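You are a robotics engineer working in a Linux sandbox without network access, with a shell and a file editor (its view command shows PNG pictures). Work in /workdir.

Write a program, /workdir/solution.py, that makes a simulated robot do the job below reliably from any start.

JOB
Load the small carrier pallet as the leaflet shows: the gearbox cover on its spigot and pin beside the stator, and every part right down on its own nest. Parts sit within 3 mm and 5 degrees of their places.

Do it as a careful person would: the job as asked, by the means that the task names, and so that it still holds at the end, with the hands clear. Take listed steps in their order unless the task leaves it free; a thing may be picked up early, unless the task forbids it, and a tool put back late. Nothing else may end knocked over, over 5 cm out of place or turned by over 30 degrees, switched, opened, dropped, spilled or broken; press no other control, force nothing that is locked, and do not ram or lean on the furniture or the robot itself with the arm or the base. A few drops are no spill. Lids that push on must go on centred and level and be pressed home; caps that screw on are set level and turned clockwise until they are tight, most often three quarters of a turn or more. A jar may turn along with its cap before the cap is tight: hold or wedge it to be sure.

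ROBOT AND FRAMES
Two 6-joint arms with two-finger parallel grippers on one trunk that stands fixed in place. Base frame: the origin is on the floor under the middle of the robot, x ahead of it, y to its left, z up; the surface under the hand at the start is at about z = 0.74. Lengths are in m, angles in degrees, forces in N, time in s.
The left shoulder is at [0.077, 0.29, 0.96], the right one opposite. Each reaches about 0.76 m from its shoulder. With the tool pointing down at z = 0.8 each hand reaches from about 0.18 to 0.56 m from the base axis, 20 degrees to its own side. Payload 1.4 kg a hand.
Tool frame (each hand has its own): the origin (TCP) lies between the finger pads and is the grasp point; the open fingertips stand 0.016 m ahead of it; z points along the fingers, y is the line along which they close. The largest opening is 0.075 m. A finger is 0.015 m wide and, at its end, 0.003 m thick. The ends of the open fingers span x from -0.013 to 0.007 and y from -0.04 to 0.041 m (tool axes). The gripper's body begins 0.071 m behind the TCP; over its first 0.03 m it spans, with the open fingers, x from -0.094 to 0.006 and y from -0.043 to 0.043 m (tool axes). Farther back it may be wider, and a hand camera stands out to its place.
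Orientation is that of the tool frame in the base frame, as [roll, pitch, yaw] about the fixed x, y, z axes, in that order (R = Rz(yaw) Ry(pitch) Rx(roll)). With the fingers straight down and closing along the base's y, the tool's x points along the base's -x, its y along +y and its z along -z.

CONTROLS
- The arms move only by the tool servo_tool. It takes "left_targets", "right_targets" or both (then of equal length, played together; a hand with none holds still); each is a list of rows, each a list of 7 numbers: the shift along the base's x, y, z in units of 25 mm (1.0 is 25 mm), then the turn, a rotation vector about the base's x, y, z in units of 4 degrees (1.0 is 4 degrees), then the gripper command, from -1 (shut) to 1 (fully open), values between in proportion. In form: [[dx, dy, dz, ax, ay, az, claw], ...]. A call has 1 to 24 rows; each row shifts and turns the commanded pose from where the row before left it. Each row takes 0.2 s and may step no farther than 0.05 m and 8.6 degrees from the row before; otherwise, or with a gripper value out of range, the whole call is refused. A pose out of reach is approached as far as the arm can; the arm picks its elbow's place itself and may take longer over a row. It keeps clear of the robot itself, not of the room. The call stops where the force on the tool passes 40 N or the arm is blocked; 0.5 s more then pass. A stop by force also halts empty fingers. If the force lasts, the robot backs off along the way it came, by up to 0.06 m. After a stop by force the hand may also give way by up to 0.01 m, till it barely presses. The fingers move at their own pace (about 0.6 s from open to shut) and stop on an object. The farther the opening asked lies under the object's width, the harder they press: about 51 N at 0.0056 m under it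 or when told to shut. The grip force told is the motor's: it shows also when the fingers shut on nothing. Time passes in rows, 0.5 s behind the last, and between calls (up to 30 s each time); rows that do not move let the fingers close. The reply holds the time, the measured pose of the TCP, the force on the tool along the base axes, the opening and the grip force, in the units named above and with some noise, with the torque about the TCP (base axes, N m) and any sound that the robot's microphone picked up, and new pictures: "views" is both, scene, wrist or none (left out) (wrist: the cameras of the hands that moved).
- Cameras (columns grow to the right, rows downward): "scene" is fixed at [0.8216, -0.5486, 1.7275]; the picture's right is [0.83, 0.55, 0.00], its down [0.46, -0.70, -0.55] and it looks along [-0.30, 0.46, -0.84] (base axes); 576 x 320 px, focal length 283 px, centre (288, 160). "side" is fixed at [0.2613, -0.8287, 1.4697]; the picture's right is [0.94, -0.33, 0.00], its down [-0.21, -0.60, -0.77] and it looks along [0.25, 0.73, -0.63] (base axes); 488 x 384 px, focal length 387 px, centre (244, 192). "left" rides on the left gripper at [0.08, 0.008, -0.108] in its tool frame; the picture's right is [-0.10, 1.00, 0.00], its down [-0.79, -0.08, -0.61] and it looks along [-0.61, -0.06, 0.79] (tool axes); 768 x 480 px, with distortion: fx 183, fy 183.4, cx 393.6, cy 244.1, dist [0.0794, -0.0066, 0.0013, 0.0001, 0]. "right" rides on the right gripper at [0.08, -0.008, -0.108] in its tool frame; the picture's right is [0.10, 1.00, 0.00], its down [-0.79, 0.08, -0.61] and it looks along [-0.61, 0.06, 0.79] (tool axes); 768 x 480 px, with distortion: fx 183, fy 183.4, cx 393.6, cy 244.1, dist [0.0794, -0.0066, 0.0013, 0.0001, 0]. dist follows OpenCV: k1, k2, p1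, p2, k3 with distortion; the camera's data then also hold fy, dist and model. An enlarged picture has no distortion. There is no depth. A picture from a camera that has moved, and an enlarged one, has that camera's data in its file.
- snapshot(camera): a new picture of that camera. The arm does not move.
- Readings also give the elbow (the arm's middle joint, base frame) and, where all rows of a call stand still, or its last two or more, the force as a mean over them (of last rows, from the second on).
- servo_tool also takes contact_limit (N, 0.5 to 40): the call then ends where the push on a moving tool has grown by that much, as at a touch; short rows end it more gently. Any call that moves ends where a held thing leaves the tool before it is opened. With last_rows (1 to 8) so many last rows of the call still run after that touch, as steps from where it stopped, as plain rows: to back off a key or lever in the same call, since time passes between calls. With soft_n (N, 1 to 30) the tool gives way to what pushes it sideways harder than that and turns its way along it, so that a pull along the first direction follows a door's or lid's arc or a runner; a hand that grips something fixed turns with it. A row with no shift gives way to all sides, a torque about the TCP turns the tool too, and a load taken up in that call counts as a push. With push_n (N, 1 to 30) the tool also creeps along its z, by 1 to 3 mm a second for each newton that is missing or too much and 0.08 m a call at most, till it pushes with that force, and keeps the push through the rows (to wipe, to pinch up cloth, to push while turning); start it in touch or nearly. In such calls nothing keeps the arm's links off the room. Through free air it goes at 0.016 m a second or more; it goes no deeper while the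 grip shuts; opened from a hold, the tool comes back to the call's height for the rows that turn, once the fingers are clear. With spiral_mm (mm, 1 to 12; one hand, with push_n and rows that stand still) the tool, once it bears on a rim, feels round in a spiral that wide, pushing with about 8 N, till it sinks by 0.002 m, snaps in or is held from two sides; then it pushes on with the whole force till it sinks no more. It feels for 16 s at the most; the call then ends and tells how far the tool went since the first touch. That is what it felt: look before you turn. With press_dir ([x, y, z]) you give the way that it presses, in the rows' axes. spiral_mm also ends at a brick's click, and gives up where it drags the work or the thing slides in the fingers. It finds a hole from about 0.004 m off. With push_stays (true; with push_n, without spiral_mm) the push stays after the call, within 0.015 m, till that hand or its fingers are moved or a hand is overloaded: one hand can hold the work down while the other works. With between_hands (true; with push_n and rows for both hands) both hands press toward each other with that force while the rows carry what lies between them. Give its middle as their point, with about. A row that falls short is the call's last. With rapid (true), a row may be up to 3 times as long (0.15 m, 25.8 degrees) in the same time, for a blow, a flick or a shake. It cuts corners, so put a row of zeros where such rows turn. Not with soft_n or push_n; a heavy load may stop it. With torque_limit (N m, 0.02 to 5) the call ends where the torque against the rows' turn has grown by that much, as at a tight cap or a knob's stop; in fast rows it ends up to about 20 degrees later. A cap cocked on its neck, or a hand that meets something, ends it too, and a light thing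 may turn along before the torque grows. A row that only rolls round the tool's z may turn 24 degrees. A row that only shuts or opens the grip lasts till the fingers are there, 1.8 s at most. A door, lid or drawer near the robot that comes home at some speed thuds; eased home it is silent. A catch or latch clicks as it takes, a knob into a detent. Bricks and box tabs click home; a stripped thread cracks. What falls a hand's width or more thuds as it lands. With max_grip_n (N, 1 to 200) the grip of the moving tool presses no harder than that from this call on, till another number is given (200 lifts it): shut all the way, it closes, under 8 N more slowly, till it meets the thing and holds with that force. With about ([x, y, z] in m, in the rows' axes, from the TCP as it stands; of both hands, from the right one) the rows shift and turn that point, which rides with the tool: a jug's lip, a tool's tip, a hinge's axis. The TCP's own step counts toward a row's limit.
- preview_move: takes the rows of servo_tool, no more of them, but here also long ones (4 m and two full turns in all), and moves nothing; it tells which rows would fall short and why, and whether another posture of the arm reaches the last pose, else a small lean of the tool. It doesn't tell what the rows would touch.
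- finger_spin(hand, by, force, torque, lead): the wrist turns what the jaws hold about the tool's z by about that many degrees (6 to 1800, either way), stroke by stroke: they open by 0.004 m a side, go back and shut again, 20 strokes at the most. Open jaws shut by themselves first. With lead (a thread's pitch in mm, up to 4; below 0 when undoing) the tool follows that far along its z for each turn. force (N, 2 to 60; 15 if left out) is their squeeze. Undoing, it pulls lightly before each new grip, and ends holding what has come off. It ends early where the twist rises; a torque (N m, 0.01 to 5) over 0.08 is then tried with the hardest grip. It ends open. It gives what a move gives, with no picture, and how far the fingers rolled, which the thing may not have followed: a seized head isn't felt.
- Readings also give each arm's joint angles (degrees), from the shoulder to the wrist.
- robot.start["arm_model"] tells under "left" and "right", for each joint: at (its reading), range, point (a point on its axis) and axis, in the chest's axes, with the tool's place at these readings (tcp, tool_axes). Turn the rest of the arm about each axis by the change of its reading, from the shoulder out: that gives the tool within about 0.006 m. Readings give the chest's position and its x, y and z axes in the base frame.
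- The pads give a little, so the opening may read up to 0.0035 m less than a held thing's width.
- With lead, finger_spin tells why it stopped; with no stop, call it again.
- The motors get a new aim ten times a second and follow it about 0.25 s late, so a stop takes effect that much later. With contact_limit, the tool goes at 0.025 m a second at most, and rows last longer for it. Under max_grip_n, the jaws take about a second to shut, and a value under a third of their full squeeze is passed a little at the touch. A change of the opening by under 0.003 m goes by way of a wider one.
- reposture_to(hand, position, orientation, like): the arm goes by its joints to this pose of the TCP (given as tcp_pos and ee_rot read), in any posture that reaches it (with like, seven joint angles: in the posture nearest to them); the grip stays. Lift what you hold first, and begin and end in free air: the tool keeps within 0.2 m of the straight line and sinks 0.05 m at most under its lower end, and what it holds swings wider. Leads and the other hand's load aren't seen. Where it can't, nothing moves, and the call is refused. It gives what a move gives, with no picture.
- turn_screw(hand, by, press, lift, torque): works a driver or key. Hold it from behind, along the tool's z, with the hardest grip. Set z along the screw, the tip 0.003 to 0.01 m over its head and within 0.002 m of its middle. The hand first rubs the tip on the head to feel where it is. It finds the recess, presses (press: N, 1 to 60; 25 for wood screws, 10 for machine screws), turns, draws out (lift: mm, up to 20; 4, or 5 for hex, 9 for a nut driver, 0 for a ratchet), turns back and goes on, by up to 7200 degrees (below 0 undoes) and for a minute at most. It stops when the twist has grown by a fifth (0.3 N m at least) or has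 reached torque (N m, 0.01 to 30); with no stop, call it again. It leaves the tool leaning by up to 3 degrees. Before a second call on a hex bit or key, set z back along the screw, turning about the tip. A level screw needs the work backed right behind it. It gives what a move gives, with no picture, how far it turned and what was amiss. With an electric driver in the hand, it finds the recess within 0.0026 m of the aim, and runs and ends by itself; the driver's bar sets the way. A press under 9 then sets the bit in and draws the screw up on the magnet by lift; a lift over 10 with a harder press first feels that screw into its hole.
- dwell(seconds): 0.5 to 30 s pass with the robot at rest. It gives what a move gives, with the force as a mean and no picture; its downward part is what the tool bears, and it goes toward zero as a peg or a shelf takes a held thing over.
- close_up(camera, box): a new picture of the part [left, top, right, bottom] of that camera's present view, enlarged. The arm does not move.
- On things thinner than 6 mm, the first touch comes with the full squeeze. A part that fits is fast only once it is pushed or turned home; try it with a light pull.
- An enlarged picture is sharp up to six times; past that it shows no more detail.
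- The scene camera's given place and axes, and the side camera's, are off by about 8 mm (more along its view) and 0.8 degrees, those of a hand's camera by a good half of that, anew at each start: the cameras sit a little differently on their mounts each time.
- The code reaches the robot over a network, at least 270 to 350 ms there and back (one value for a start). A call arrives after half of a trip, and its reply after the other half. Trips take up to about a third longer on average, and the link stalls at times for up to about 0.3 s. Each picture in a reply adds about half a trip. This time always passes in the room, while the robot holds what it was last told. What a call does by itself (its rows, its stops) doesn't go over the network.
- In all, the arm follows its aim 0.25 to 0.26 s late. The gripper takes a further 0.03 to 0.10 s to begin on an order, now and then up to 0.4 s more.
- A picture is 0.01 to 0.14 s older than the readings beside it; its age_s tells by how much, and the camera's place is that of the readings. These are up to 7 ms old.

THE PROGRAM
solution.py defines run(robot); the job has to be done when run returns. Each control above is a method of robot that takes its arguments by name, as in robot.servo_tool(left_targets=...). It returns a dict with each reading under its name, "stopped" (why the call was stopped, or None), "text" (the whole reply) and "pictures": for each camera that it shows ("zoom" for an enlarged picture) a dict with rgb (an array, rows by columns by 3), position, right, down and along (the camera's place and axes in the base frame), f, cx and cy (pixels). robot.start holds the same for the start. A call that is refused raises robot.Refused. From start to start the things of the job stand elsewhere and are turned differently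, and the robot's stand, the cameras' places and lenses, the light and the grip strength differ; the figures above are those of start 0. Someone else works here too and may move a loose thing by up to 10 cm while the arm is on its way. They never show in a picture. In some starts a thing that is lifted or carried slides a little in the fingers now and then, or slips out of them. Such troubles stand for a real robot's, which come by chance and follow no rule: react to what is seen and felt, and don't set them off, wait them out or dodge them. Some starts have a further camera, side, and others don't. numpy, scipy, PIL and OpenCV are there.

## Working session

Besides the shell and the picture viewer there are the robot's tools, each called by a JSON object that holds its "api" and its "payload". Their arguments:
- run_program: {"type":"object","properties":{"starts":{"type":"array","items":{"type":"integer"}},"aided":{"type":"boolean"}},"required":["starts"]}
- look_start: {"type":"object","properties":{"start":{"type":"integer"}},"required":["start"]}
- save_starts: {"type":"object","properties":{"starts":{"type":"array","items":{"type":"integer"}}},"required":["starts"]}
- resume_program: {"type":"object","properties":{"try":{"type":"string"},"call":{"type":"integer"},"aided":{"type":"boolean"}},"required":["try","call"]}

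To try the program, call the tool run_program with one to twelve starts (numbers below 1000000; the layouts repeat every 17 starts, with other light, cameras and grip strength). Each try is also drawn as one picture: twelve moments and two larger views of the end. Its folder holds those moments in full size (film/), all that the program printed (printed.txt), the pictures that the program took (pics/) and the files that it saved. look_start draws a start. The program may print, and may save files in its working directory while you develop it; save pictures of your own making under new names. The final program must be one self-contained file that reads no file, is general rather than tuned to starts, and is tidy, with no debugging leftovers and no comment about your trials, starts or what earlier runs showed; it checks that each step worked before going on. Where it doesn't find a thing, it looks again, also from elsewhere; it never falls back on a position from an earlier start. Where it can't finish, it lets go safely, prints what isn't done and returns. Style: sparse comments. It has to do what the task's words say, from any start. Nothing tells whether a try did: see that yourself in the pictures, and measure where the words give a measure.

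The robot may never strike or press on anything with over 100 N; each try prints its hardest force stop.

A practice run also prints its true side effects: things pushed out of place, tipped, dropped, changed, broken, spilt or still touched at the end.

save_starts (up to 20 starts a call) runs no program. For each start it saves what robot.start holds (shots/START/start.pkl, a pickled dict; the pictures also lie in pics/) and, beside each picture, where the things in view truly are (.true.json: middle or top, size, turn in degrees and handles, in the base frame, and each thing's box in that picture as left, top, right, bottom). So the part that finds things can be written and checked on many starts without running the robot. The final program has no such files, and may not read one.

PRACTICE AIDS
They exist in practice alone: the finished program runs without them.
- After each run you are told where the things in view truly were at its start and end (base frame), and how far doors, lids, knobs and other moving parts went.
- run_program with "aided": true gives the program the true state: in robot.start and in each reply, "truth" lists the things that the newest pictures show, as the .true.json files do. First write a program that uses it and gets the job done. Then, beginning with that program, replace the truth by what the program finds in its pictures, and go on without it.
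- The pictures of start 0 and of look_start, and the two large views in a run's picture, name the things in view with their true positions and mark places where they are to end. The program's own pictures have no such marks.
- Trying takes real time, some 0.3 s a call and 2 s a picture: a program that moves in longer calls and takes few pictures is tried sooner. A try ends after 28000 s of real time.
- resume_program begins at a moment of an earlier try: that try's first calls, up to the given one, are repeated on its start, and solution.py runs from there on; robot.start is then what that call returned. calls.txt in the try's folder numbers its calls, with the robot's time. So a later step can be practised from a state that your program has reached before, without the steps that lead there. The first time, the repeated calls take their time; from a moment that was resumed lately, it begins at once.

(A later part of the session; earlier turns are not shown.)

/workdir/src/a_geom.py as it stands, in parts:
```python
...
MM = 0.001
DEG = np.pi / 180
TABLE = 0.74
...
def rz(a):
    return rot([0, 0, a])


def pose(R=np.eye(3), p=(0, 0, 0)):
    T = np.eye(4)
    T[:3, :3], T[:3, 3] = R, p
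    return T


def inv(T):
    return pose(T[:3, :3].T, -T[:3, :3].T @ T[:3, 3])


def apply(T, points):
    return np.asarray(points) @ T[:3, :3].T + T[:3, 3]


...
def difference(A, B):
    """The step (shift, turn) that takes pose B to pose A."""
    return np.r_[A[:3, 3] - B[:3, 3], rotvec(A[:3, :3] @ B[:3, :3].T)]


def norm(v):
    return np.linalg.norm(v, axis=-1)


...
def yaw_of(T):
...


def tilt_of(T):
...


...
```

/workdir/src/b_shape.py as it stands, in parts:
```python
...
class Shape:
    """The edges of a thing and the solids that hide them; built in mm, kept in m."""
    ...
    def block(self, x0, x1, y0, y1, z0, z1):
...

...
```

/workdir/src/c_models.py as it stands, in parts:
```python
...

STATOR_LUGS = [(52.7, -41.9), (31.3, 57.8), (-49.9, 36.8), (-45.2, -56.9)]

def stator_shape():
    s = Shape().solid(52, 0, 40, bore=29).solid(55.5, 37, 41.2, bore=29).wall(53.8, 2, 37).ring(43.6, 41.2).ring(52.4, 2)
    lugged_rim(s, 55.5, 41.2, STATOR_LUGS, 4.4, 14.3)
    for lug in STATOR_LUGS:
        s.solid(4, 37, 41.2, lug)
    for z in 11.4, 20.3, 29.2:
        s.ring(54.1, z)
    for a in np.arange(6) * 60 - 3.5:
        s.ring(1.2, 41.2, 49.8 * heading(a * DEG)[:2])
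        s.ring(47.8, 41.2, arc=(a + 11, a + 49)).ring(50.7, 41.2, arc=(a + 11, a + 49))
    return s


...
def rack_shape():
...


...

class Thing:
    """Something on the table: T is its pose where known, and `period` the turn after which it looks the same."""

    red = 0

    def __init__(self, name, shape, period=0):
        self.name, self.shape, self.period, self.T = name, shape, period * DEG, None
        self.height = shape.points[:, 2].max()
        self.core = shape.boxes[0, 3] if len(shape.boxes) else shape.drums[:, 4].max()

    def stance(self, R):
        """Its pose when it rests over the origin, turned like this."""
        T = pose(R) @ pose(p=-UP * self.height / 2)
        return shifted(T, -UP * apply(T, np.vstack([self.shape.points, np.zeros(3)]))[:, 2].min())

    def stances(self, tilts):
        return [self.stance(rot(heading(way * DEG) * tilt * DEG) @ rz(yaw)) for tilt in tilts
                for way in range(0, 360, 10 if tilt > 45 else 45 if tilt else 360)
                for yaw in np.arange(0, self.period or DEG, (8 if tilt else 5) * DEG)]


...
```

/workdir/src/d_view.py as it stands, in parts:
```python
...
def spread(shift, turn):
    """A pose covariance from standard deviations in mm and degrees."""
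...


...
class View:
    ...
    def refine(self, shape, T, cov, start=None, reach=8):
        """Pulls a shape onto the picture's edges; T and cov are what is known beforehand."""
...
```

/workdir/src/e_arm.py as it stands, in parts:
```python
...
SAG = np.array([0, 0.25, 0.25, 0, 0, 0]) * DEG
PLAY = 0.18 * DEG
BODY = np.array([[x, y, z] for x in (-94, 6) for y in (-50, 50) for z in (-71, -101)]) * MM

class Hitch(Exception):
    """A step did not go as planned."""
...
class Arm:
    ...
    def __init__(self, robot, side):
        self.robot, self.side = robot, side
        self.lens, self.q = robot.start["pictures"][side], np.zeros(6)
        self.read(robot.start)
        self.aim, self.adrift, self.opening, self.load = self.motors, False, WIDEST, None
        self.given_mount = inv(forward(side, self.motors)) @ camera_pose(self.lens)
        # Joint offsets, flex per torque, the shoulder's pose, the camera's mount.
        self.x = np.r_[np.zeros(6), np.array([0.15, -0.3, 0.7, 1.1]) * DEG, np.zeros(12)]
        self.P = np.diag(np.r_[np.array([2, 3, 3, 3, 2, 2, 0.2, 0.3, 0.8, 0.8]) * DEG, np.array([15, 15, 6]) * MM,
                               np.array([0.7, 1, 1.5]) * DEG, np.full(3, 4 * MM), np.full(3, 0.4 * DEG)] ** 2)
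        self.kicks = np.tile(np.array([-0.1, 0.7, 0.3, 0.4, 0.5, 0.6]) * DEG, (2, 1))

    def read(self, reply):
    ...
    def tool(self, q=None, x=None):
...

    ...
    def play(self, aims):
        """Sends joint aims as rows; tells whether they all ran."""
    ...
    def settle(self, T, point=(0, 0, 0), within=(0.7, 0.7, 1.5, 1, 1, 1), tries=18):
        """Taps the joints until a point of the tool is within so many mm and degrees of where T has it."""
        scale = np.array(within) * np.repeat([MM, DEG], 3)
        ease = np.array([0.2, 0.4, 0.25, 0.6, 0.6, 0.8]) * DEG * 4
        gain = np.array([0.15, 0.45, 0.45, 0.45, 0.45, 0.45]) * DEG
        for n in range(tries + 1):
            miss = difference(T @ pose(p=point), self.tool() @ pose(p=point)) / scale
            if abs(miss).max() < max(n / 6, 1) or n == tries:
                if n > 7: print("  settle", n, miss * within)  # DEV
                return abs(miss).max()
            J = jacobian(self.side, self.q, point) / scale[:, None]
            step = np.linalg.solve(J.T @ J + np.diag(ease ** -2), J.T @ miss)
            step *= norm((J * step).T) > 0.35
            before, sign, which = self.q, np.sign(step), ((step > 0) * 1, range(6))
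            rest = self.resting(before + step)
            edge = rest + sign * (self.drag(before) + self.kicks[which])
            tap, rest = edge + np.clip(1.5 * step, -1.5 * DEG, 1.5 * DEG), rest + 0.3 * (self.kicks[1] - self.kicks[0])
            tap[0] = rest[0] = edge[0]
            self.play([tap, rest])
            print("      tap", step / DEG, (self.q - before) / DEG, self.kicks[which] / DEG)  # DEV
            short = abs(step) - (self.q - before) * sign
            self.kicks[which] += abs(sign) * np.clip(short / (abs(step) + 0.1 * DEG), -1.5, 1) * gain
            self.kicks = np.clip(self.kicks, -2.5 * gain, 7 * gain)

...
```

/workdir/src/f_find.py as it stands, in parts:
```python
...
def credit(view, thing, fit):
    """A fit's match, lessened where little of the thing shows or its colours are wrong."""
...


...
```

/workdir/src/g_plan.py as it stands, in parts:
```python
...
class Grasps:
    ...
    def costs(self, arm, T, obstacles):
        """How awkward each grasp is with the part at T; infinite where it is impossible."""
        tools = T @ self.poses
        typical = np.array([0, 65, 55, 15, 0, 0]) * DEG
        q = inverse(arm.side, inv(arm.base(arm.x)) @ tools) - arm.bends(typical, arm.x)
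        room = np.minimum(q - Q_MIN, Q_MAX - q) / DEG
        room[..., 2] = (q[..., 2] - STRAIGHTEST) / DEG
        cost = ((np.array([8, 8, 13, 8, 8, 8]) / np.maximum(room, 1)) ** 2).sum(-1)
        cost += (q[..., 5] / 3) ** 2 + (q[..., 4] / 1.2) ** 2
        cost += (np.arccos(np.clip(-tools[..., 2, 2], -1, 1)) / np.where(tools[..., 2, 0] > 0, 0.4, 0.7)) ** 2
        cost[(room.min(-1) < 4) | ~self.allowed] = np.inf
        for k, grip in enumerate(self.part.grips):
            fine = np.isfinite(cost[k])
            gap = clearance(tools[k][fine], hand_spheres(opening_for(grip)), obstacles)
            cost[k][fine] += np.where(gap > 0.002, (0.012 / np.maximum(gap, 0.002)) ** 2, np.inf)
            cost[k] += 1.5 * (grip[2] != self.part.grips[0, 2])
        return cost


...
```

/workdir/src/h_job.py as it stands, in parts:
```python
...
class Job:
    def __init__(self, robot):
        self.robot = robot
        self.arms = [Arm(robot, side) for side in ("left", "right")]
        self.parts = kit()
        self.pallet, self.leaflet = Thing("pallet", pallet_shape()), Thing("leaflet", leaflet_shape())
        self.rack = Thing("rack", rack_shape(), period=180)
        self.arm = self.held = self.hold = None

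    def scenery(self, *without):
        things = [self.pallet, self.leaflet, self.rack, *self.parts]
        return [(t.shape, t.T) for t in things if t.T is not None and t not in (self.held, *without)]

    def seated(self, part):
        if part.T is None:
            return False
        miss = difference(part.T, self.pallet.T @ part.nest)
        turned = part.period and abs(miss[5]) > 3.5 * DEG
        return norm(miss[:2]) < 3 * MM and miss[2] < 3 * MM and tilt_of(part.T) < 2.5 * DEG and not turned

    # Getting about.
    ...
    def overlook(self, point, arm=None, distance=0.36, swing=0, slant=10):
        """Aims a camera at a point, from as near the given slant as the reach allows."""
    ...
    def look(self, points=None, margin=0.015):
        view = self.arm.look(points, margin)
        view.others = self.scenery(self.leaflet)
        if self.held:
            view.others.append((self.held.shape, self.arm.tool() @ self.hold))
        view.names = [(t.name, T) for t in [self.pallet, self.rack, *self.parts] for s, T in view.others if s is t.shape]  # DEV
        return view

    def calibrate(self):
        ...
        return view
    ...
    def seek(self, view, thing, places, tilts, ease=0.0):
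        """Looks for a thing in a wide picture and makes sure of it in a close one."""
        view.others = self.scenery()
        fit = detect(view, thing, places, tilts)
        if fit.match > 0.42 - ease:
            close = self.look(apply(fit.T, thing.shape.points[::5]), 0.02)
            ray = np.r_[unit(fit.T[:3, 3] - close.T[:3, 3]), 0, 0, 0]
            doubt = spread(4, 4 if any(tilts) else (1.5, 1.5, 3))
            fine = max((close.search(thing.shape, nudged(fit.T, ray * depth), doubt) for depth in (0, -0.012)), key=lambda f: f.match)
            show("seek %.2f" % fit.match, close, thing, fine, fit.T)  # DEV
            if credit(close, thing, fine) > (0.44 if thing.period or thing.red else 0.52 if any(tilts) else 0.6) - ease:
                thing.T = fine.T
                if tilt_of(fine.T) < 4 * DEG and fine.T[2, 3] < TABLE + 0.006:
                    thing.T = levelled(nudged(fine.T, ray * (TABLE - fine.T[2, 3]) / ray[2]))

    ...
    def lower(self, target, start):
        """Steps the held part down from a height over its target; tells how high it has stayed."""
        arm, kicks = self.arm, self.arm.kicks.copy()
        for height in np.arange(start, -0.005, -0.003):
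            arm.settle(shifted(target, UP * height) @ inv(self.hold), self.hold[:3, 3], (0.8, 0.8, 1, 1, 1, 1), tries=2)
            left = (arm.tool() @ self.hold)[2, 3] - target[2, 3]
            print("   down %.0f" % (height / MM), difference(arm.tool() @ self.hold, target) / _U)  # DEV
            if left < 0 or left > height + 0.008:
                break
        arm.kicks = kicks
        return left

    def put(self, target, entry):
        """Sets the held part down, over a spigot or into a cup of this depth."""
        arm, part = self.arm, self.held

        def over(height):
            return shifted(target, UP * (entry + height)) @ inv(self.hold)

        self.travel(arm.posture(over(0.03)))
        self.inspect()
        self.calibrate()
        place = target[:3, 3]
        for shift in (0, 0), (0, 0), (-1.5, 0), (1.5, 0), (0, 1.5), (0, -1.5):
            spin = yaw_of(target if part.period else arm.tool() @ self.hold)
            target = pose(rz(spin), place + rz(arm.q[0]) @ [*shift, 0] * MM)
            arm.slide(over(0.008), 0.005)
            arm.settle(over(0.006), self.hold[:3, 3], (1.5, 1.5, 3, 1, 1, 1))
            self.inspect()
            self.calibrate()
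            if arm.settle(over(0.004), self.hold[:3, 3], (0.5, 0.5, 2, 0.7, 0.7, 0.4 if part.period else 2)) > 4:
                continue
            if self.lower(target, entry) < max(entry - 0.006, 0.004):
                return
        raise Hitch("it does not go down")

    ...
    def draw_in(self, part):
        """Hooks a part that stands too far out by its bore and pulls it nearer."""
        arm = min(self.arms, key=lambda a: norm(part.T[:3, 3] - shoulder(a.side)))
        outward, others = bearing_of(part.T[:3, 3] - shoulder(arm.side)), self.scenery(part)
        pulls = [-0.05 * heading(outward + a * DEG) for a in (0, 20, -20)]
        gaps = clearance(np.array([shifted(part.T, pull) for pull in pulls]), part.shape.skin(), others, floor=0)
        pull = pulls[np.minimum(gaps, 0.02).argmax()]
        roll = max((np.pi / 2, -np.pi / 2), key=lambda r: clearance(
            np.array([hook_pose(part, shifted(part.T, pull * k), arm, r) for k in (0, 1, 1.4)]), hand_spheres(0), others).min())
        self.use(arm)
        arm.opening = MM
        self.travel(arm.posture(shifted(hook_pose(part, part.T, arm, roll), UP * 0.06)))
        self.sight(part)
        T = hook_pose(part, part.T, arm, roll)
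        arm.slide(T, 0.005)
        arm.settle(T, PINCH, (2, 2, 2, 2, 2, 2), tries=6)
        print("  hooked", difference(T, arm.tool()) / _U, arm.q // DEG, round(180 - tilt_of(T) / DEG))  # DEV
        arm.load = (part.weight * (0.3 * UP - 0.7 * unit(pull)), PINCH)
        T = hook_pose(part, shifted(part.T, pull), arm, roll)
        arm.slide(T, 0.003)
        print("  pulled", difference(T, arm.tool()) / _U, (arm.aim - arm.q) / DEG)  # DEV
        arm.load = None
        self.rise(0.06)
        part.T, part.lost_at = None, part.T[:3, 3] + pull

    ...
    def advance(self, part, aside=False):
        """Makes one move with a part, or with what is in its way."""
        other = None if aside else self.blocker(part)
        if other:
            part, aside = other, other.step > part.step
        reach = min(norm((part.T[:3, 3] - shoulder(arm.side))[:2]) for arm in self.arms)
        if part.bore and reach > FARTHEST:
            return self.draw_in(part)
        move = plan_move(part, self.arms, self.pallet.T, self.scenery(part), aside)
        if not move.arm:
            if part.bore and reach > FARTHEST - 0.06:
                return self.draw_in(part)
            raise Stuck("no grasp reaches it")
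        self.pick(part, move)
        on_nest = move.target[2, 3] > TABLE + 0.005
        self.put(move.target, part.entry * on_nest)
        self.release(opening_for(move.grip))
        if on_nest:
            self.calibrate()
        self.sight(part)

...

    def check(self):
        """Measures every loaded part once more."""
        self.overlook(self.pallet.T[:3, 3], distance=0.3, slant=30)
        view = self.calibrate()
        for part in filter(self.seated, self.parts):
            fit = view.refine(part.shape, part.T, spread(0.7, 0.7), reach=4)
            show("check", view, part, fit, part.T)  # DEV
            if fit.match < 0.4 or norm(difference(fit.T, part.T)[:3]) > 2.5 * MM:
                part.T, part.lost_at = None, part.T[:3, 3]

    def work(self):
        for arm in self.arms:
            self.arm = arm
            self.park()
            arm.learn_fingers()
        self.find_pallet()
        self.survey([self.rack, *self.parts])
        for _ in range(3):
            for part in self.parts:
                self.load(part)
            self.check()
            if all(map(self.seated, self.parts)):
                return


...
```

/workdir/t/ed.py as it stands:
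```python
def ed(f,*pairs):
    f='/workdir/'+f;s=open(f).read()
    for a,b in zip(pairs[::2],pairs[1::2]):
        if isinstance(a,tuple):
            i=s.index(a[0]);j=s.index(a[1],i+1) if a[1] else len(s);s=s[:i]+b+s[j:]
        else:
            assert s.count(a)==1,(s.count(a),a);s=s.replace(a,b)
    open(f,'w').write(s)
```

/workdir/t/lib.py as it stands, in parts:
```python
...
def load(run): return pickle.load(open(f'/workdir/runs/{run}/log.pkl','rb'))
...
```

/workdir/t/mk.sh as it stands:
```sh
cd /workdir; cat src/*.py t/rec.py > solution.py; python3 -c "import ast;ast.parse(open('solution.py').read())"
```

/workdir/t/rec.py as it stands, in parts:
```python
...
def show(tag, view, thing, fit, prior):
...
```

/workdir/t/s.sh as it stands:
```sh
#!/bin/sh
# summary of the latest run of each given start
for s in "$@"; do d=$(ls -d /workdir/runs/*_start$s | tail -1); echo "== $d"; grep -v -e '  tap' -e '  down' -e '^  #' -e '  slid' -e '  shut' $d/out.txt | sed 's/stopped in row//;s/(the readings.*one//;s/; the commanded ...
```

View /workdir/start0/pics/000_scene.png

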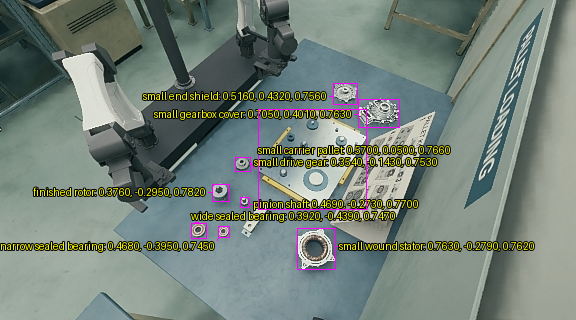

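```bash
cd /workdir && cat > /tmp/e.py <<'E'
exec(open('/workdir/t/ed.py').read())
import numpy as np
a=np.radians(-.9);R=np.array([[np.cos(a),-np.sin(a)],[np.sin(a),np.cos(a)]])
L=[tuple(float(x) for x in (R@p).round(1)) for p in [(52.7, -41.9), (31.3, 57.8), (-49.9, 36.8), (-45.2, -56.9)]]
ed('src/c_models.py','[(52.7, -41.9), (31.3, 57.8), (-49.9, 36.8), (-45.2, -56.9)]',str(L),'np.arange(6) * 60 - 3.5','np.arange(6) * 60 - 4.4',
'''class Thing:''','''def trunk_shape():
    """The robot's beam and shoulders, with the margin that it keeps from itself."""
    return Shape(50).block(-150, 165, -460, 460, 0, 915).block(-150, 130, -370, 370, 0, 1000)


class Thing:''')
ed('src/e_arm.py','''        gain = np.array([0.15, 0.45, 0.45, 0.45, 0.45, 0.45]) * DEG
''','''        gain, stops = np.array([0.15, 0.45, 0.45, 0.45, 0.45, 0.45]) * DEG, 0
''','''            self.play([tap, rest])
''','''            if not self.play([tap, rest]):
                self.kicks, stops = np.minimum(self.kicks, KICKS), stops + 1
                if stops > 2:
                    raise Hitch("the arm is held up")
                continue
''','self.kicks = np.tile(np.array([-0.1, 0.7, 0.3, 0.4, 0.5, 0.6]) * DEG, (2, 1))','self.kicks = np.tile(KICKS, (2, 1))',
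'PLAY = 0.18 * DEG\n','KICKS = np.array([-0.1, 0.7, 0.3, 0.4, 0.5, 0.6]) * DEG\nPLAY = 0.18 * DEG\n')
ed('src/g_plan.py','''        cost[(room.min(-1) < 4) | ~self.allowed] = np.inf
''','''        cost[(room.min(-1) < 4) | ~self.allowed | (tools[..., 2, 2] > -0.35) | (abs(tools[..., 2, 1]) > 0.5)] = np.inf
''')
ed('src/h_job.py',
'''        self.rack = Thing("rack", rack_shape(), period=180)
''','''        self.rack, self.trunk = Thing("rack", rack_shape(), period=180), Thing("trunk", trunk_shape())
        self.trunk.T = np.eye(4)
''','things = [self.pallet, self.leaflet, self.rack, *self.parts]','things = [self.pallet, self.leaflet, self.rack, self.trunk, *self.parts]',
'view.others = self.scenery(self.leaflet)','view.others = self.scenery(self.leaflet, self.trunk)',
'        view.others = self.scenery()\n','        view.others = self.scenery(self.trunk)\n',
'''        return norm(miss[:2]) < 3 * MM and miss[2] < 3 * MM and tilt_of(part.T) < 2.5 * DEG and not turned
''','''        # A part that has missed its spigot, cup or pin stands 8 mm higher there at least.
        lift = (apply(part.T, part.shape.points) - apply(nest, part.shape.points))[:, 2]
        return norm(miss[:2]) < 4 * MM and lift.max() < 6.5 * MM and not turned
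''','''        miss = difference(part.T, self.pallet.T @ part.nest)
''','''        nest = self.pallet.T @ part.nest
        miss = difference(part.T, nest)
''',
'''            spin = yaw_of(target if part.period else arm.tool() @ self.hold)
            target = pose(rz(spin), place + rz(arm.q[0]) @ [*shift, 0] * MM)
''','''            spin = 0 if part.period else yaw_of(inv(target) @ arm.tool() @ self.hold)
            target = pose(target[:3, :3] @ rz(spin), place + rz(arm.q[0]) @ [*shift, 0] * MM)
''',
'''            if left < 0 or left > height + 0.008:''','''            if left < 0.001 or left > height + (0.008 if left > 0.003 else 0.003):''',
('    def check(self):','    def work('),'''    def check(self):
        """Measures every loaded part once more, from another side too where it is in doubt."""
        doubtful = list(filter(self.seated, self.parts))
        for swing in 0, 30, -30:
            self.overlook(apply(self.pallet.T, [-0.04, 0, 0]), distance=0.34, swing=swing, slant=20)
            view = self.calibrate()
            for part in doubtful[:]:
                fit = view.refine(part.shape, part.T, spread(0.7, 0.7), reach=4)
                show("check", view, part, fit, part.T)  # DEV
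                if credit(view, part, fit) > 0.42 and norm(difference(fit.T, part.T)[:3]) < 3 * MM:
                    doubtful.remove(part)
            if not doubtful:
                return
        for part in doubtful:
            part.T, part.lost_at = None, part.T[:3, 3]

''',
'on_nest = move.target[2, 3] > TABLE + 0.005','on_nest = norm(move.target[:3, 3] - apply(self.pallet.T, part.nest[:3, 3])) < MM')
E
python3 /tmp/e.py; sh t/mk.sh; grep -v -e down runs/018_start2/out.txt | awk '/sight stator/{c++} c>=1' | head -42 | cut -c1-130 | sed 's/\] \[[^]]*\]$/]/'
```

```text
  #161 sight stator m0.83 n477 [3.8 0.1 0.2 0.1 0.4 -0.3] truth [794. -380.] 0 -121.0 0
      tap [-0. 0.7 0.2 0.3 -0. 0. ] [0.1 -0.1 0.2 -0.4 0.1 -0. ]
      tap [-0.1 0.7 0.3 0.5 -0. 0. ] [0. 0.8 -0.6 -0. -0.3 0.1]
      tap [-0.2 0.2 0.3 0.8 -0. -0. ] [0. -0. -0.7 0.5 -0. 0. ]
      tap [-0.2 0.4 0.4 1. -0. -0. ] [0. 0.9 -1.4 0.9 -0.1 0.1]
      tap [-0.2 -0. 0.5 1.3 -0.3 -0. ] [-0.1 0. -0.3 0.7 -0.4 -0. ]
      tap [-0.2 0.1 0.5 1. -0. -0. ] [-0.3 -0.1 -1.5 1.4 -0. 0. ]
  hooked [-8.1 4. -16. -0.2 0.4 -0.2] [-11. 81. 40. -2. -3. 84.] 58
  pulled [-5.5 2.8 -8.3 0.2 1.7 -0.1]
  #173 pallet m0.68 n386 [-0.6 -0. 0.5 0.1 0.2 0.2]
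  #175 seek 0.72 stator m0.84 n504 [0.8 -0.3 -0.8 0.1 0.3 0. ] truth [767. -382.] 0 -129.0 0
plan stator inf/inf here inf
  #177 sight stator m0.82 n459 [2.5 4.1 -0.4 -0. 0.4 0.1] truth [767. -382.] 0 -129.0 0
      tap [0.2 1.1 0.1 0. -0. -0. ] [0. 0.9 -1. 0.3 -0. 0.1]
      tap [0.2 0.6 0.2 0.5 -0.3 -0. ] [0. 0. 0.8 -0.5 -0.4 0. ]
      tap [0.1 0.3 0. 0.2 -0. -0. ] [0. 0.1 -0. -0.1 0. 0. ]
      tap [0.1 0.3 0. 0.3 -0. -0. ] [0. 0.3 -0.4 0.1 0. 0. ]
      tap [0.1 0.1 0.1 0.5 -0. -0. ] [0.2 0.3 -1. 0.6 -0.1 -0. ]
      tap [-0.1 0.1 0.2 0.8 0. -0. ] [-0.1 0. 0.5 -0.5 -0.5 0.1]
  hooked [-2.9 -0.3 -3.2 -0.5 0.8 -0.3] [-11. 76. 45. 8. -3. 84.] 47
  pulled [-2.6 1. -4.7 0.3 0.5 -0.3]
  #189 pallet m0.67 n425 [-0.4 -0.1 0.5 0.1 0.2 0.1]
  #191 seek 0.77 stator m0.86 n494 [0.5 -0.1 -0.6 0.1 0. 0.1] truth [732. -380.] 0 -131.0 0
plan stator 7.5/7.4 here 5.0 right tilt 50 [-42.5 26. ] [69. -105. 27. 0.] [-7. 68. 54. 7. 17. 10.]
  #193 sight stator m0.79 n476 [1.4 3.3 -1.7 0.1 0. 0.2] truth [732. -380.] 0 -131.0 0
      tap [0. 0.7 0.2 0.4 -0. -0. ] [-0. 1. 2.2 1. -0.1 0.1]
      tap [0. -0.7 -0.6 -2. -0. -0. ] [0. -1.4 0.4 -2.2 -0. 0. ]
      tap [0. 0.4 -0.2 -0.6 -0. -0. ] [0. 0.2 1.1 -0.3 0. -0. ]
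      tap [0. -0. -0.5 -1.2 -0. -0. ] [0. -0. -0.4 -1.3 -0. -0. ]
  #199 sight stator m0.62 n501 [-0.2 -0.4 -0.2 0. -0.1 -0.1] truth [732. -380.] 0 -131.0 0
  slid [-2.5 1.7 -12.6 0.2 1.1 0.2]
STOP stopped in row 2 (right hand): the force on the tool passed its limit at 40 N (the readings are from after the stop); the com
      tap [0.1 1.1 0.1 -0.2 -0.2 0. ] [0. 0.9 2.1 -1.7 -0.3 0.2]
      tap [0. -0.3 -0.4 -0.2 -0. -0.4] [0. -0.1 -1.8 -0. 0. -0.7]
      tap [0.1 0.2 0.1 1.1 0. 0.4] [0. 0. 0.9 1. 0.1 0.8]
      tap [0. 0. -0.3 -0.5 -0. -0.4] [0.3 -0. -1.6 -0.3 -0. -0.7]
      tap [-0.1 0.4 0.2 1. 0. 0.4] [-0.6 0.9 0.4 1.2 -0.2 0.4]
      tap [0.4 -0.5 -0.1 -0.2 0. -0. ] [0.1 -0. -0.1 -0.6 0. 0. ]
      tap [0.3 -0.5 -0. 0.3 0. -0. ] [0.1 -0. -0.1 0.8 0. 0.1]
      tap [0.2 -0.5 -0.1 -0.4 0. -0. ] [0.5 -0.1 -2.1 0.1 -0. -0. ]
      tap [-0.2 0.2 0.5 1.1 0.4 0. ] [-0.1 0.9 -0.1 1.8 0.4 0. ]
      tap [-0.1 -0.5 0.1 -0.4 0. 0. ] [-0. -0.7 0. 0. 0. 0.1]
```

```bash
cd /workdir && ls runs/018_start2/film; python3 - <<'E'
exec(open('/workdir/t/lib.py').read())
L=load('018_start2')
for i in range(160,172):
    n,k,R,_=L[i]
    if 'clock' in R: print(i,n,R['clock'],R['right_tcp_pos'],R['right_force'],R['right_width'])
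E
python3 t/x.py 2 1 2:161r,177r
```

```text
00_0s.png
01_40s.png
02_66s.png
03_114s.png
04_184s.png
05_259s.png
06_327s.png
07_463s.png
08_633s.png
09_822s.png
10_911s.png
11_1056s.png
160 servo_tool 329.2 [0.7709, -0.3759, 0.8477] [-4.0, 1.7, 0.6] 0.0
162 servo_tool 334.4 [0.7775, -0.3771, 0.7916] [6.9, -1.1, -0.5] 0.0
163 servo_tool 335.7 [0.7782, -0.3755, 0.793] [-14.9, 3.1, 2.9] 0.0
164 servo_tool 336.9 [0.7776, -0.3776, 0.7877] [-10.5, 1.9, 1.7] 0.0
165 servo_tool 338.1 [0.779, -0.3779, 0.7915] [-13.6, 2.5, 3.7] 0.0
166 servo_tool 339.3 [0.7795, -0.3791, 0.7883] [-15.6, 2.3, 4.2] 0.0
167 servo_tool 340.5 [0.7788, -0.3794, 0.7883] [-6.3, 2.6, 1.4] 0.0
168 servo_tool 342.0 [0.7809, -0.3842, 0.7959] [-10.8, 1.7, 3.6] 0.0
169 servo_tool 347.7 [0.7504, -0.3765, 0.7899] [3.8, -1.2, 1.1] 0.0
170 servo_tool 353.0 [0.7324, -0.3736, 0.7913] [1.3, -0.5, 1.9] 0.0
171 servo_tool 357.2 [0.7327, -0.3752, 0.8486] [6.5, -1.4, -0.7] 0.0
```

View /workdir/t/a.png

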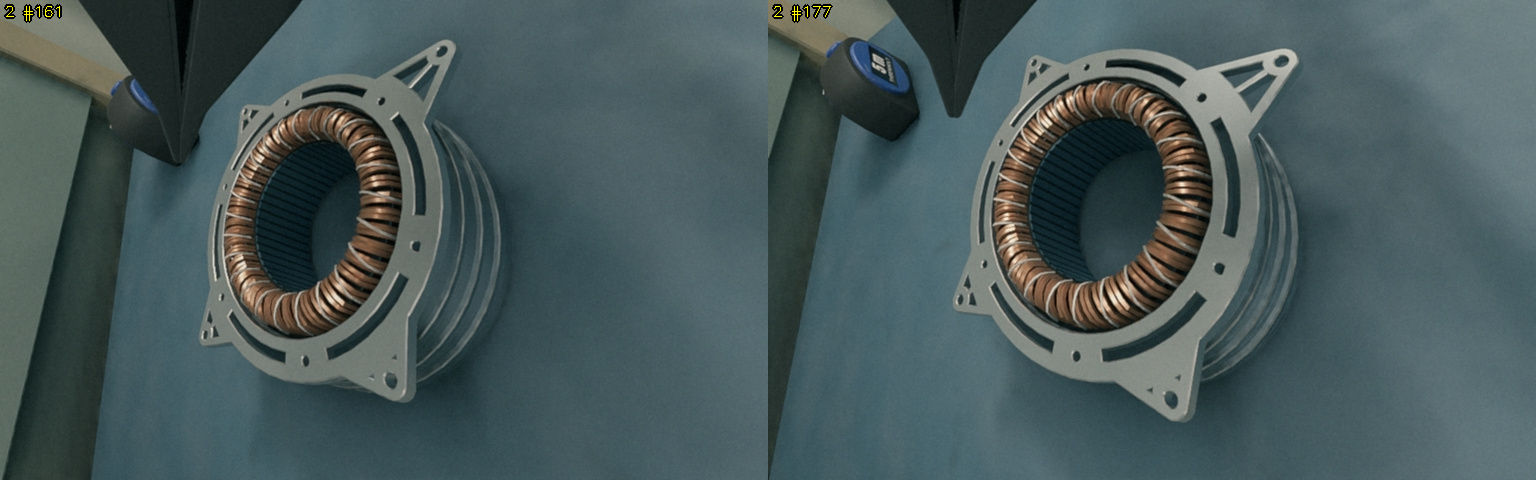

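```bash
cd /workdir && sed -i 's/pulls = \[-0.05 \* heading/pulls = [-0.065 * heading/; s/part.weight \* (0.3 \* UP - 0.7/part.weight * (0.45 * UP - 0.7/' src/h_job.py && sh t/mk.sh && python3 t/pl.py "rotor pinion" 3 6 14 | sed 's/  */ /g;s/\. / /g;s/\[ /[/g;s/plan //'
```

```text
3 r505 rotor 13.1/3.2 here 1.6 right tilt 90 [0 54.] [-223 -162 25 86.] [17 56 66 45 -1 -68.] [44 31 113 25 4 -42.]
3 r293 pinion 1.2/0.6 here 0.1 right tilt 20 [0 14.] [-115 8 24 -110.] [-17 8 138 13 3 9.] [42 54 58 45 0 2.]
6 r440 rotor 11.9/1.9 here 0.3 right tilt 90 [0 54.] [-80 -323 27 -119.] [-9 47 82 49 -1 -10.] [-10 46 85 47 -1 -71.]
6 r232 pinion 0.8/0.7 here 0.2 right tilt 10 [0 14.] [-115 8 24 165.] [-20 7 142 23 7 43.] [33 49 67 52 -1 -2.]
14 r539 rotor 1.5/1.3 here 0.7 right tilt 25 [0 54.] [-83 -70 24 -55.] [12 53 70 30 -1 -2.] [37 51 68 34 -2 -3.]
14 r233 pinion 2.1/0.6 here 0.2 right tilt 30 [0 14.] [-115 8 24 140.] [5 1 151 16 28 66.] [46 53 64 31 0 0.]
```

{"api": "run_program", "payload": {"starts": [3,6,9,0], "aided": true}}

```text
start 3: the program ran to its end; ended at 1141 s after 636 calls; force stops 0; side effects: none; picture: runs/019_start3/film.png
truly, at the start (base frame, m): small gearbox cover middle [0.691, 0.372, 0.763], turned -20.0 degrees; small wound stator middle [0.746, -0.344, 0.762], turned -17.0 degrees; small end shield middle [0.484, 0.449, 0.756], turned 78.0 degrees; small drive gear middle [0.451, -0.288, 0.753], turned -41.0 degrees; pinion shaft middle [0.34, -0.387, 0.781], turned 93.0 degrees; finished rotor middle [0.561, -0.176, 0.768], turned -4.0 degrees; wide sealed bearing middle [0.332, -0.175, 0.747], turned 102.0 degrees; narrow sealed bearing middle [0.33, -0.398, 0.745], turned 51.0 degrees; small carrier pallet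 middle [0.57, 0.05, 0.766], turned -90.0 degrees
truly, at the end (base frame, m): small gearbox cover middle [0.64, 0.133, 0.801], turned -90.0 degrees; small wound stator middle [0.639, -0.055, 0.789], turned -91.0 degrees; small end shield middle [0.495, 0.168, 0.79], turned -91.0 degrees; small drive gear middle [0.518, 0.058, 0.783], turned 0.0 degrees; pinion shaft middle [0.454, 0.058, 0.794], turned 164.0 degrees; finished rotor middle [0.486, -0.02, 0.806], turned -67.0 degrees; wide sealed bearing middle [0.52, -0.098, 0.777], turned 103.0 degrees; narrow sealed bearing middle [0.456, -0.098, 0.775], turned 87.0 degrees
0.3 -0.5  0.3 -0.2  0.4 -0. ] truth [456. -98.] 30 87.0 0
The pallet is loaded.

start 6: the program ran to its end; ended at 819 s after 426 calls; force stops 0; side effects: none; picture: runs/019_start6/film.png
truly, at the start (base frame, m): small gearbox cover middle [0.68, 0.312, 0.763], turned 9.0 degrees; small wound stator middle [0.723, -0.399, 0.762], turned -82.0 degrees; small end shield middle [0.426, 0.239, 0.756], turned 62.0 degrees; small drive gear middle [0.313, -0.269, 0.753], turned 67.0 degrees; pinion shaft middle [0.281, -0.371, 0.77], turned -24.0 degrees; finished rotor middle [0.453, -0.366, 0.766], turned 91.0 degrees; wide sealed bearing middle [0.521, -0.532, 0.747], turned -68.0 degrees; narrow sealed bearing middle [0.413, -0.285, 0.745], turned -148.0 degrees; small carrier pallet middle [0.57, -0.05, 0.766], turned -90.0 degrees
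truly, at the end (base frame, m): small gearbox cover middle [0.64, 0.033, 0.801], turned -90.0 degrees; small wound stator middle [0.638, -0.155, 0.789], turned -89.0 degrees; small end shield middle [0.496, 0.068, 0.79], turned -90.0 degrees; small drive gear middle [0.518, -0.042, 0.783], turned 68.0 degrees; pinion shaft middle [0.281, -0.371, 0.77], turned -24.0 degrees; finished rotor middle [0.486, -0.12, 0.806], turned -100.0 degrees; wide sealed bearing middle [0.52, -0.198, 0.777], turned -29.0 degrees; narrow sealed bearing middle [0.456, -0.198, 0.775], turned -137.0 degrees
.  -0.2  0.1  0.3 -0. ] truth [ 456. -198.] 30 -137.0 0
Not on its nest: pinion

start 9: the program ran to its end; ended at 1016 s after 520 calls; force stops 0; side effects: none; picture: runs/019_start9/film.png
truly, at the start (base frame, m): small gearbox cover middle [0.625, 0.557, 0.763], turned 81.0 degrees; small wound stator middle [0.776, -0.168, 0.762], turned -171.0 degrees; small end shield middle [0.38, 0.478, 0.756], turned -170.0 degrees; small drive gear middle [0.333, 0.002, 0.753], turned -44.0 degrees; pinion shaft middle [0.501, -0.325, 0.77], turned 54.0 degrees; finished rotor middle [0.574, -0.37, 0.782], turned -95.0 degrees; wide sealed bearing middle [0.31, -0.305, 0.747], turned 119.0 degrees; narrow sealed bearing middle [0.444, -0.272, 0.745], turned -89.0 degrees; small carrier pallet middle [0.57, 0.15, 0.766], turned -90.0 degrees
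truly, at the end (base frame, m): small gearbox cover middle [0.64, 0.233, 0.801], turned -90.0 degrees; small wound stator middle [0.638, 0.046, 0.789], turned -90.0 degrees; small end shield middle [0.496, 0.268, 0.79], turned -90.0 degrees; small drive gear middle [0.518, 0.158, 0.783], turned -14.0 degrees; pinion shaft middle [0.454, 0.158, 0.794], turned 108.0 degrees; finished rotor middle [0.486, 0.08, 0.806], turned -46.0 degrees; wide sealed bearing middle [0.52, 0.002, 0.777], turned 104.0 degrees; narrow sealed bearing middle [0.456, 0.002, 0.775], turned -55.0 degrees
.4  2.   0.  -0.4 -0.1  0. ] truth [454. 158.] 24 108.0 0
The pallet is loaded.

start 0: the program ran to its end; ended at 841 s after 463 calls; force stops 0; side effects: none; picture: runs/019_start0/film.png
truly, at the start (base frame, m): small gearbox cover middle [0.705, 0.401, 0.763], turned -121.0 degrees; small wound stator middle [0.763, -0.279, 0.762], turned -50.0 degrees; small end shield middle [0.516, 0.432, 0.756], turned 89.0 degrees; small drive gear middle [0.354, -0.143, 0.753], turned 139.0 degrees; pinion shaft middle [0.469, -0.273, 0.77], turned -132.0 degrees; finished rotor middle [0.376, -0.295, 0.782], turned 0.0 degrees; wide sealed bearing middle [0.392, -0.439, 0.747], turned -6.0 degrees; narrow sealed bearing middle [0.468, -0.395, 0.745], turned -79.0 degrees; small carrier pallet middle [0.57, 0.05, 0.766], turned -90.0 degrees
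truly, at the end (base frame, m): small gearbox cover middle [0.64, 0.133, 0.801], turned -90.0 degrees; small wound stator middle [0.64, -0.054, 0.789], turned -89.0 degrees; small end shield middle [0.496, 0.168, 0.79], turned -90.0 degrees; small drive gear middle [0.518, 0.058, 0.783], turned 168.0 degrees; pinion shaft middle [0.454, 0.058, 0.794], turned -93.0 degrees; finished rotor middle [0.486, -0.02, 0.806], turned 30.0 degrees; wide sealed bearing middle [0.52, -0.098, 0.777], turned 40.0 degrees; narrow sealed bearing middle [0.456, -0.098, 0.775], turned -39.0 degrees
.1 -0.8  0.4 -0.   0.5 -0. ] truth [456. -98.] 30 -39.0 0
The pallet is loaded.
```

```bash
cd /workdir && N=30 t/s.sh 3 6 9 0
```

```text
== /workdir/runs/019_start3
plan cover 2.4/2.1 here 1.1 left tilt 35 [0 40.] [69 105 38 0.]
  settle 13 [0.7 -0.8 0.1 -0.1 -0.1 -0.1]
plan stator 15.8/4.7 here 2.6 right tilt 50 [-42.5 26 ] [-40 -540 0 5.]
STOP  2 (right hand): the arm was blocked [-6.1 69 49.8 13.4 7.9 10.2]
  travel gap 7 3
plan stator 3.6/2.5 here 0.4 right tilt 40 [-42.5 26 ] [69 -105 27 0.]
  settle 15 [0.6 1.1 2.6 0.1 -0.2 -0 ]
plan rotor 12.1/3.0 here 1.5 right tilt 65 [0 54.] [-83 -70 24 -40.]
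  settle 18 [-3 -1.5 -5 -0.6 1.4 0.4]
rotor: the fingers do not get round it
plan rotor 11.7/2.9 here 1.4 right tilt 65 [0 54.] [-83 -70 24 -40.]
  settle 18 [-1.7 -0.4 -4.8 0 0.6 -0.2]
rotor: the fingers do not get round it
plan rotor 12.0/3.0 here 1.4 right tilt 65 [0 54.] [-83 -70 24 -40.]
  settle 9 [2.8 1.3 0.8 -0 0.1 -0.6]
  settle 18 [-3 -1 -4.1 -0.3 1.2 -0.2]
  settle 10 [1.6 1.5 2.8 0.6 -0.7 -0.1]
  settle 12 [0.8 0.9 1.2 0.2 -0.3 0.1]
plan gear 2.1/1.2 here 0.3 right tilt 30 [0 30.] [-51 8 30 40.]
  settle 8 [0.8 0.3 0.3 0.2 -0.6 -0.3]
plan shield 1.1/0.9 here 0.3 left tilt 0 [0 30.] [-75 118 34 0.]
plan wide bearing 2.6/2.5 here 0.9 right tilt 15 [0 47.] [-49 -148 30 0.]
  settle 8 [0.4 -0.2 -0 -0.1 -0.1 0.1]
plan pinion 1.2/0.6 here 0.2 right tilt 20 [0 14.] [-115 8 24 70.]
  settle 13 [0.1 0.6 -0.3 0.3 -0.1 -0.1]
plan narrow bearing 2.5/2.4 here 0.9 right tilt 5 [0 35.] [-113 -148 30 35.]
  settle 10 [0.7 0.5 0.7 0 -0.1 0.1]
The pallet is loaded.
cpu 166
== /workdir/runs/019_start6
plan cover 4.1/2.7 here 1.1 left tilt 45 [0 40.] [69 105 38 0.]
plan stator 4.1/3.7 here 2.0 right tilt 45 [42.5 26 ] [69 -105 27 0.]
plan rotor 11.9/1.8 here 0.3 right tilt 90 [0 54.] [-140 -323 27 62.]
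plan rotor 4.9/2.0 here 0.5 right tilt 60 [0 54.] [-83 -70 24 -155.]
plan gear 1.4/1.1 here 0.3 right tilt 15 [0 30.] [-51 8 30 0.]
  settle 8 [1 0.1 -0.8 0.2 -0.5 -0 ]
plan shield 1.4/1.0 here 0.3 left tilt 0 [0 30.] [-75 118 34 0.]
plan wide bearing 2.6/2.6 here 1.2 right tilt 15 [0 47.] [-49 -148 30 40.]
plan narrow bearing 2.4/2.4 here 0.9 right tilt 5 [0 35.] [-113 -148 30 10.]
plan pinion inf/inf here inf
pinion: no grasp reaches it
plan pinion inf/inf here inf
pinion: no grasp reaches it
plan pinion inf/inf here inf
pinion: no grasp reaches it
Not on its nest: pinion
cpu 127
== /workdir/runs/019_start9
plan cover 12.4/2.6 here 1.4 left tilt 40 [0 40.] [-40 360 0 110.]
plan cover 2.8/1.8 here 0.6 left tilt 35 [0 40.] [69 105 38 0.]
  hooked [-3 -3 -6.3 -0.2 2.2 -0.6] [5 78 47 -5 -6 86.] 55
  pulled [-4.9 -4.1 -7 -0 1.4 -0.4] [-0.3 1.1 1.8 5.7 0.2 -0.8]
plan stator 15.7/5.2 here 2.9 right tilt 60 [-50.5 42 ] [69 -105 27 0.]
stator: the fingers did not close on it
plan stator 16.7/5.4 here 3.0 right tilt 55 [-42.5 26 ] [-160 -300 0 -75.]
plan stator 4.3/2.6 here 0.2 left tilt 45 [42.5 26 ] [69 -105 27 0.]
plan rotor 1.8/1.1 here 0.5 right tilt 30 [0 54.] [-83 -70 24 50.]
  settle 8 [-0 -0.3 1.5 0 -0.1 0 ]
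plan gear 1.2/1.1 here 0.4 left tilt 15 [0 30.] [-51 8 30 30.]
  settle 8 [0.3 0.2 0.5 0 -0 0 ]
  settle 10 [-0.1 0.1 -1.5 0.1 0.2 -0.1]
plan shield 1.1/0.8 here 0.3 left tilt 5 [0 30.] [-75 118 34 0.]
plan wide bearing 3.3/2.8 here 0.9 right tilt 25 [0 47.] [-49 -148 30 -15.]
plan narrow bearing 2.8/2.7 here 1.0 right tilt 15 [0 35.] [-113 -148 30 35.]
plan pinion 2.4/0.7 here 0.3 right tilt 35 [0 14.] [-115 8 24 55.]
The pallet is loaded.
cpu 92
== /workdir/runs/019_start0
plan cover 5.5/3.9 here 2.5 left tilt 50 [0 40.] [69 105 38 0.]
plan stator 27.9/11.8 here 9.6 right tilt 60 [50.5 42 ] [80 -360 0 0.]
  settle 11 [-0.3 -0.4 -0.6 -0 0.2 -0 ]
plan stator 3.8/3.4 here 1.2 right tilt 45 [-42.5 26 ] [69 -105 27 0.]
  settle 10 [0.5 0.4 0.9 0.2 -0.3 0 ]
plan rotor 1.1/0.9 here 0.2 right tilt 20 [0 54.] [-83 -70 24 30.]
  settle 9 [-2.1 -1.7 -0.5 -0 -0.3 0 ]
  settle 8 [-0.6 -0.5 -1.4 -0.1 0.1 -0 ]
plan gear 1.8/1.3 here 0.3 left tilt 25 [0 30.] [-51 8 30 30.]
plan shield 1.6/1.1 here 0.5 left tilt 5 [0 30.] [-75 118 34 0.]
plan wide bearing 2.8/2.6 here 0.9 right tilt 15 [0 47.] [-49 -148 30 45.]
  settle 9 [0.5 0.5 0.2 0.1 -0 0 ]
plan narrow bearing 2.6/2.6 here 1.0 right tilt 10 [0 35.] [-113 -148 30 40.]
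plan pinion 1.4/0.8 here 0.2 right tilt 25 [0 14.] [-115 8 24 40.]
The pallet is loaded.
cpu 87
```

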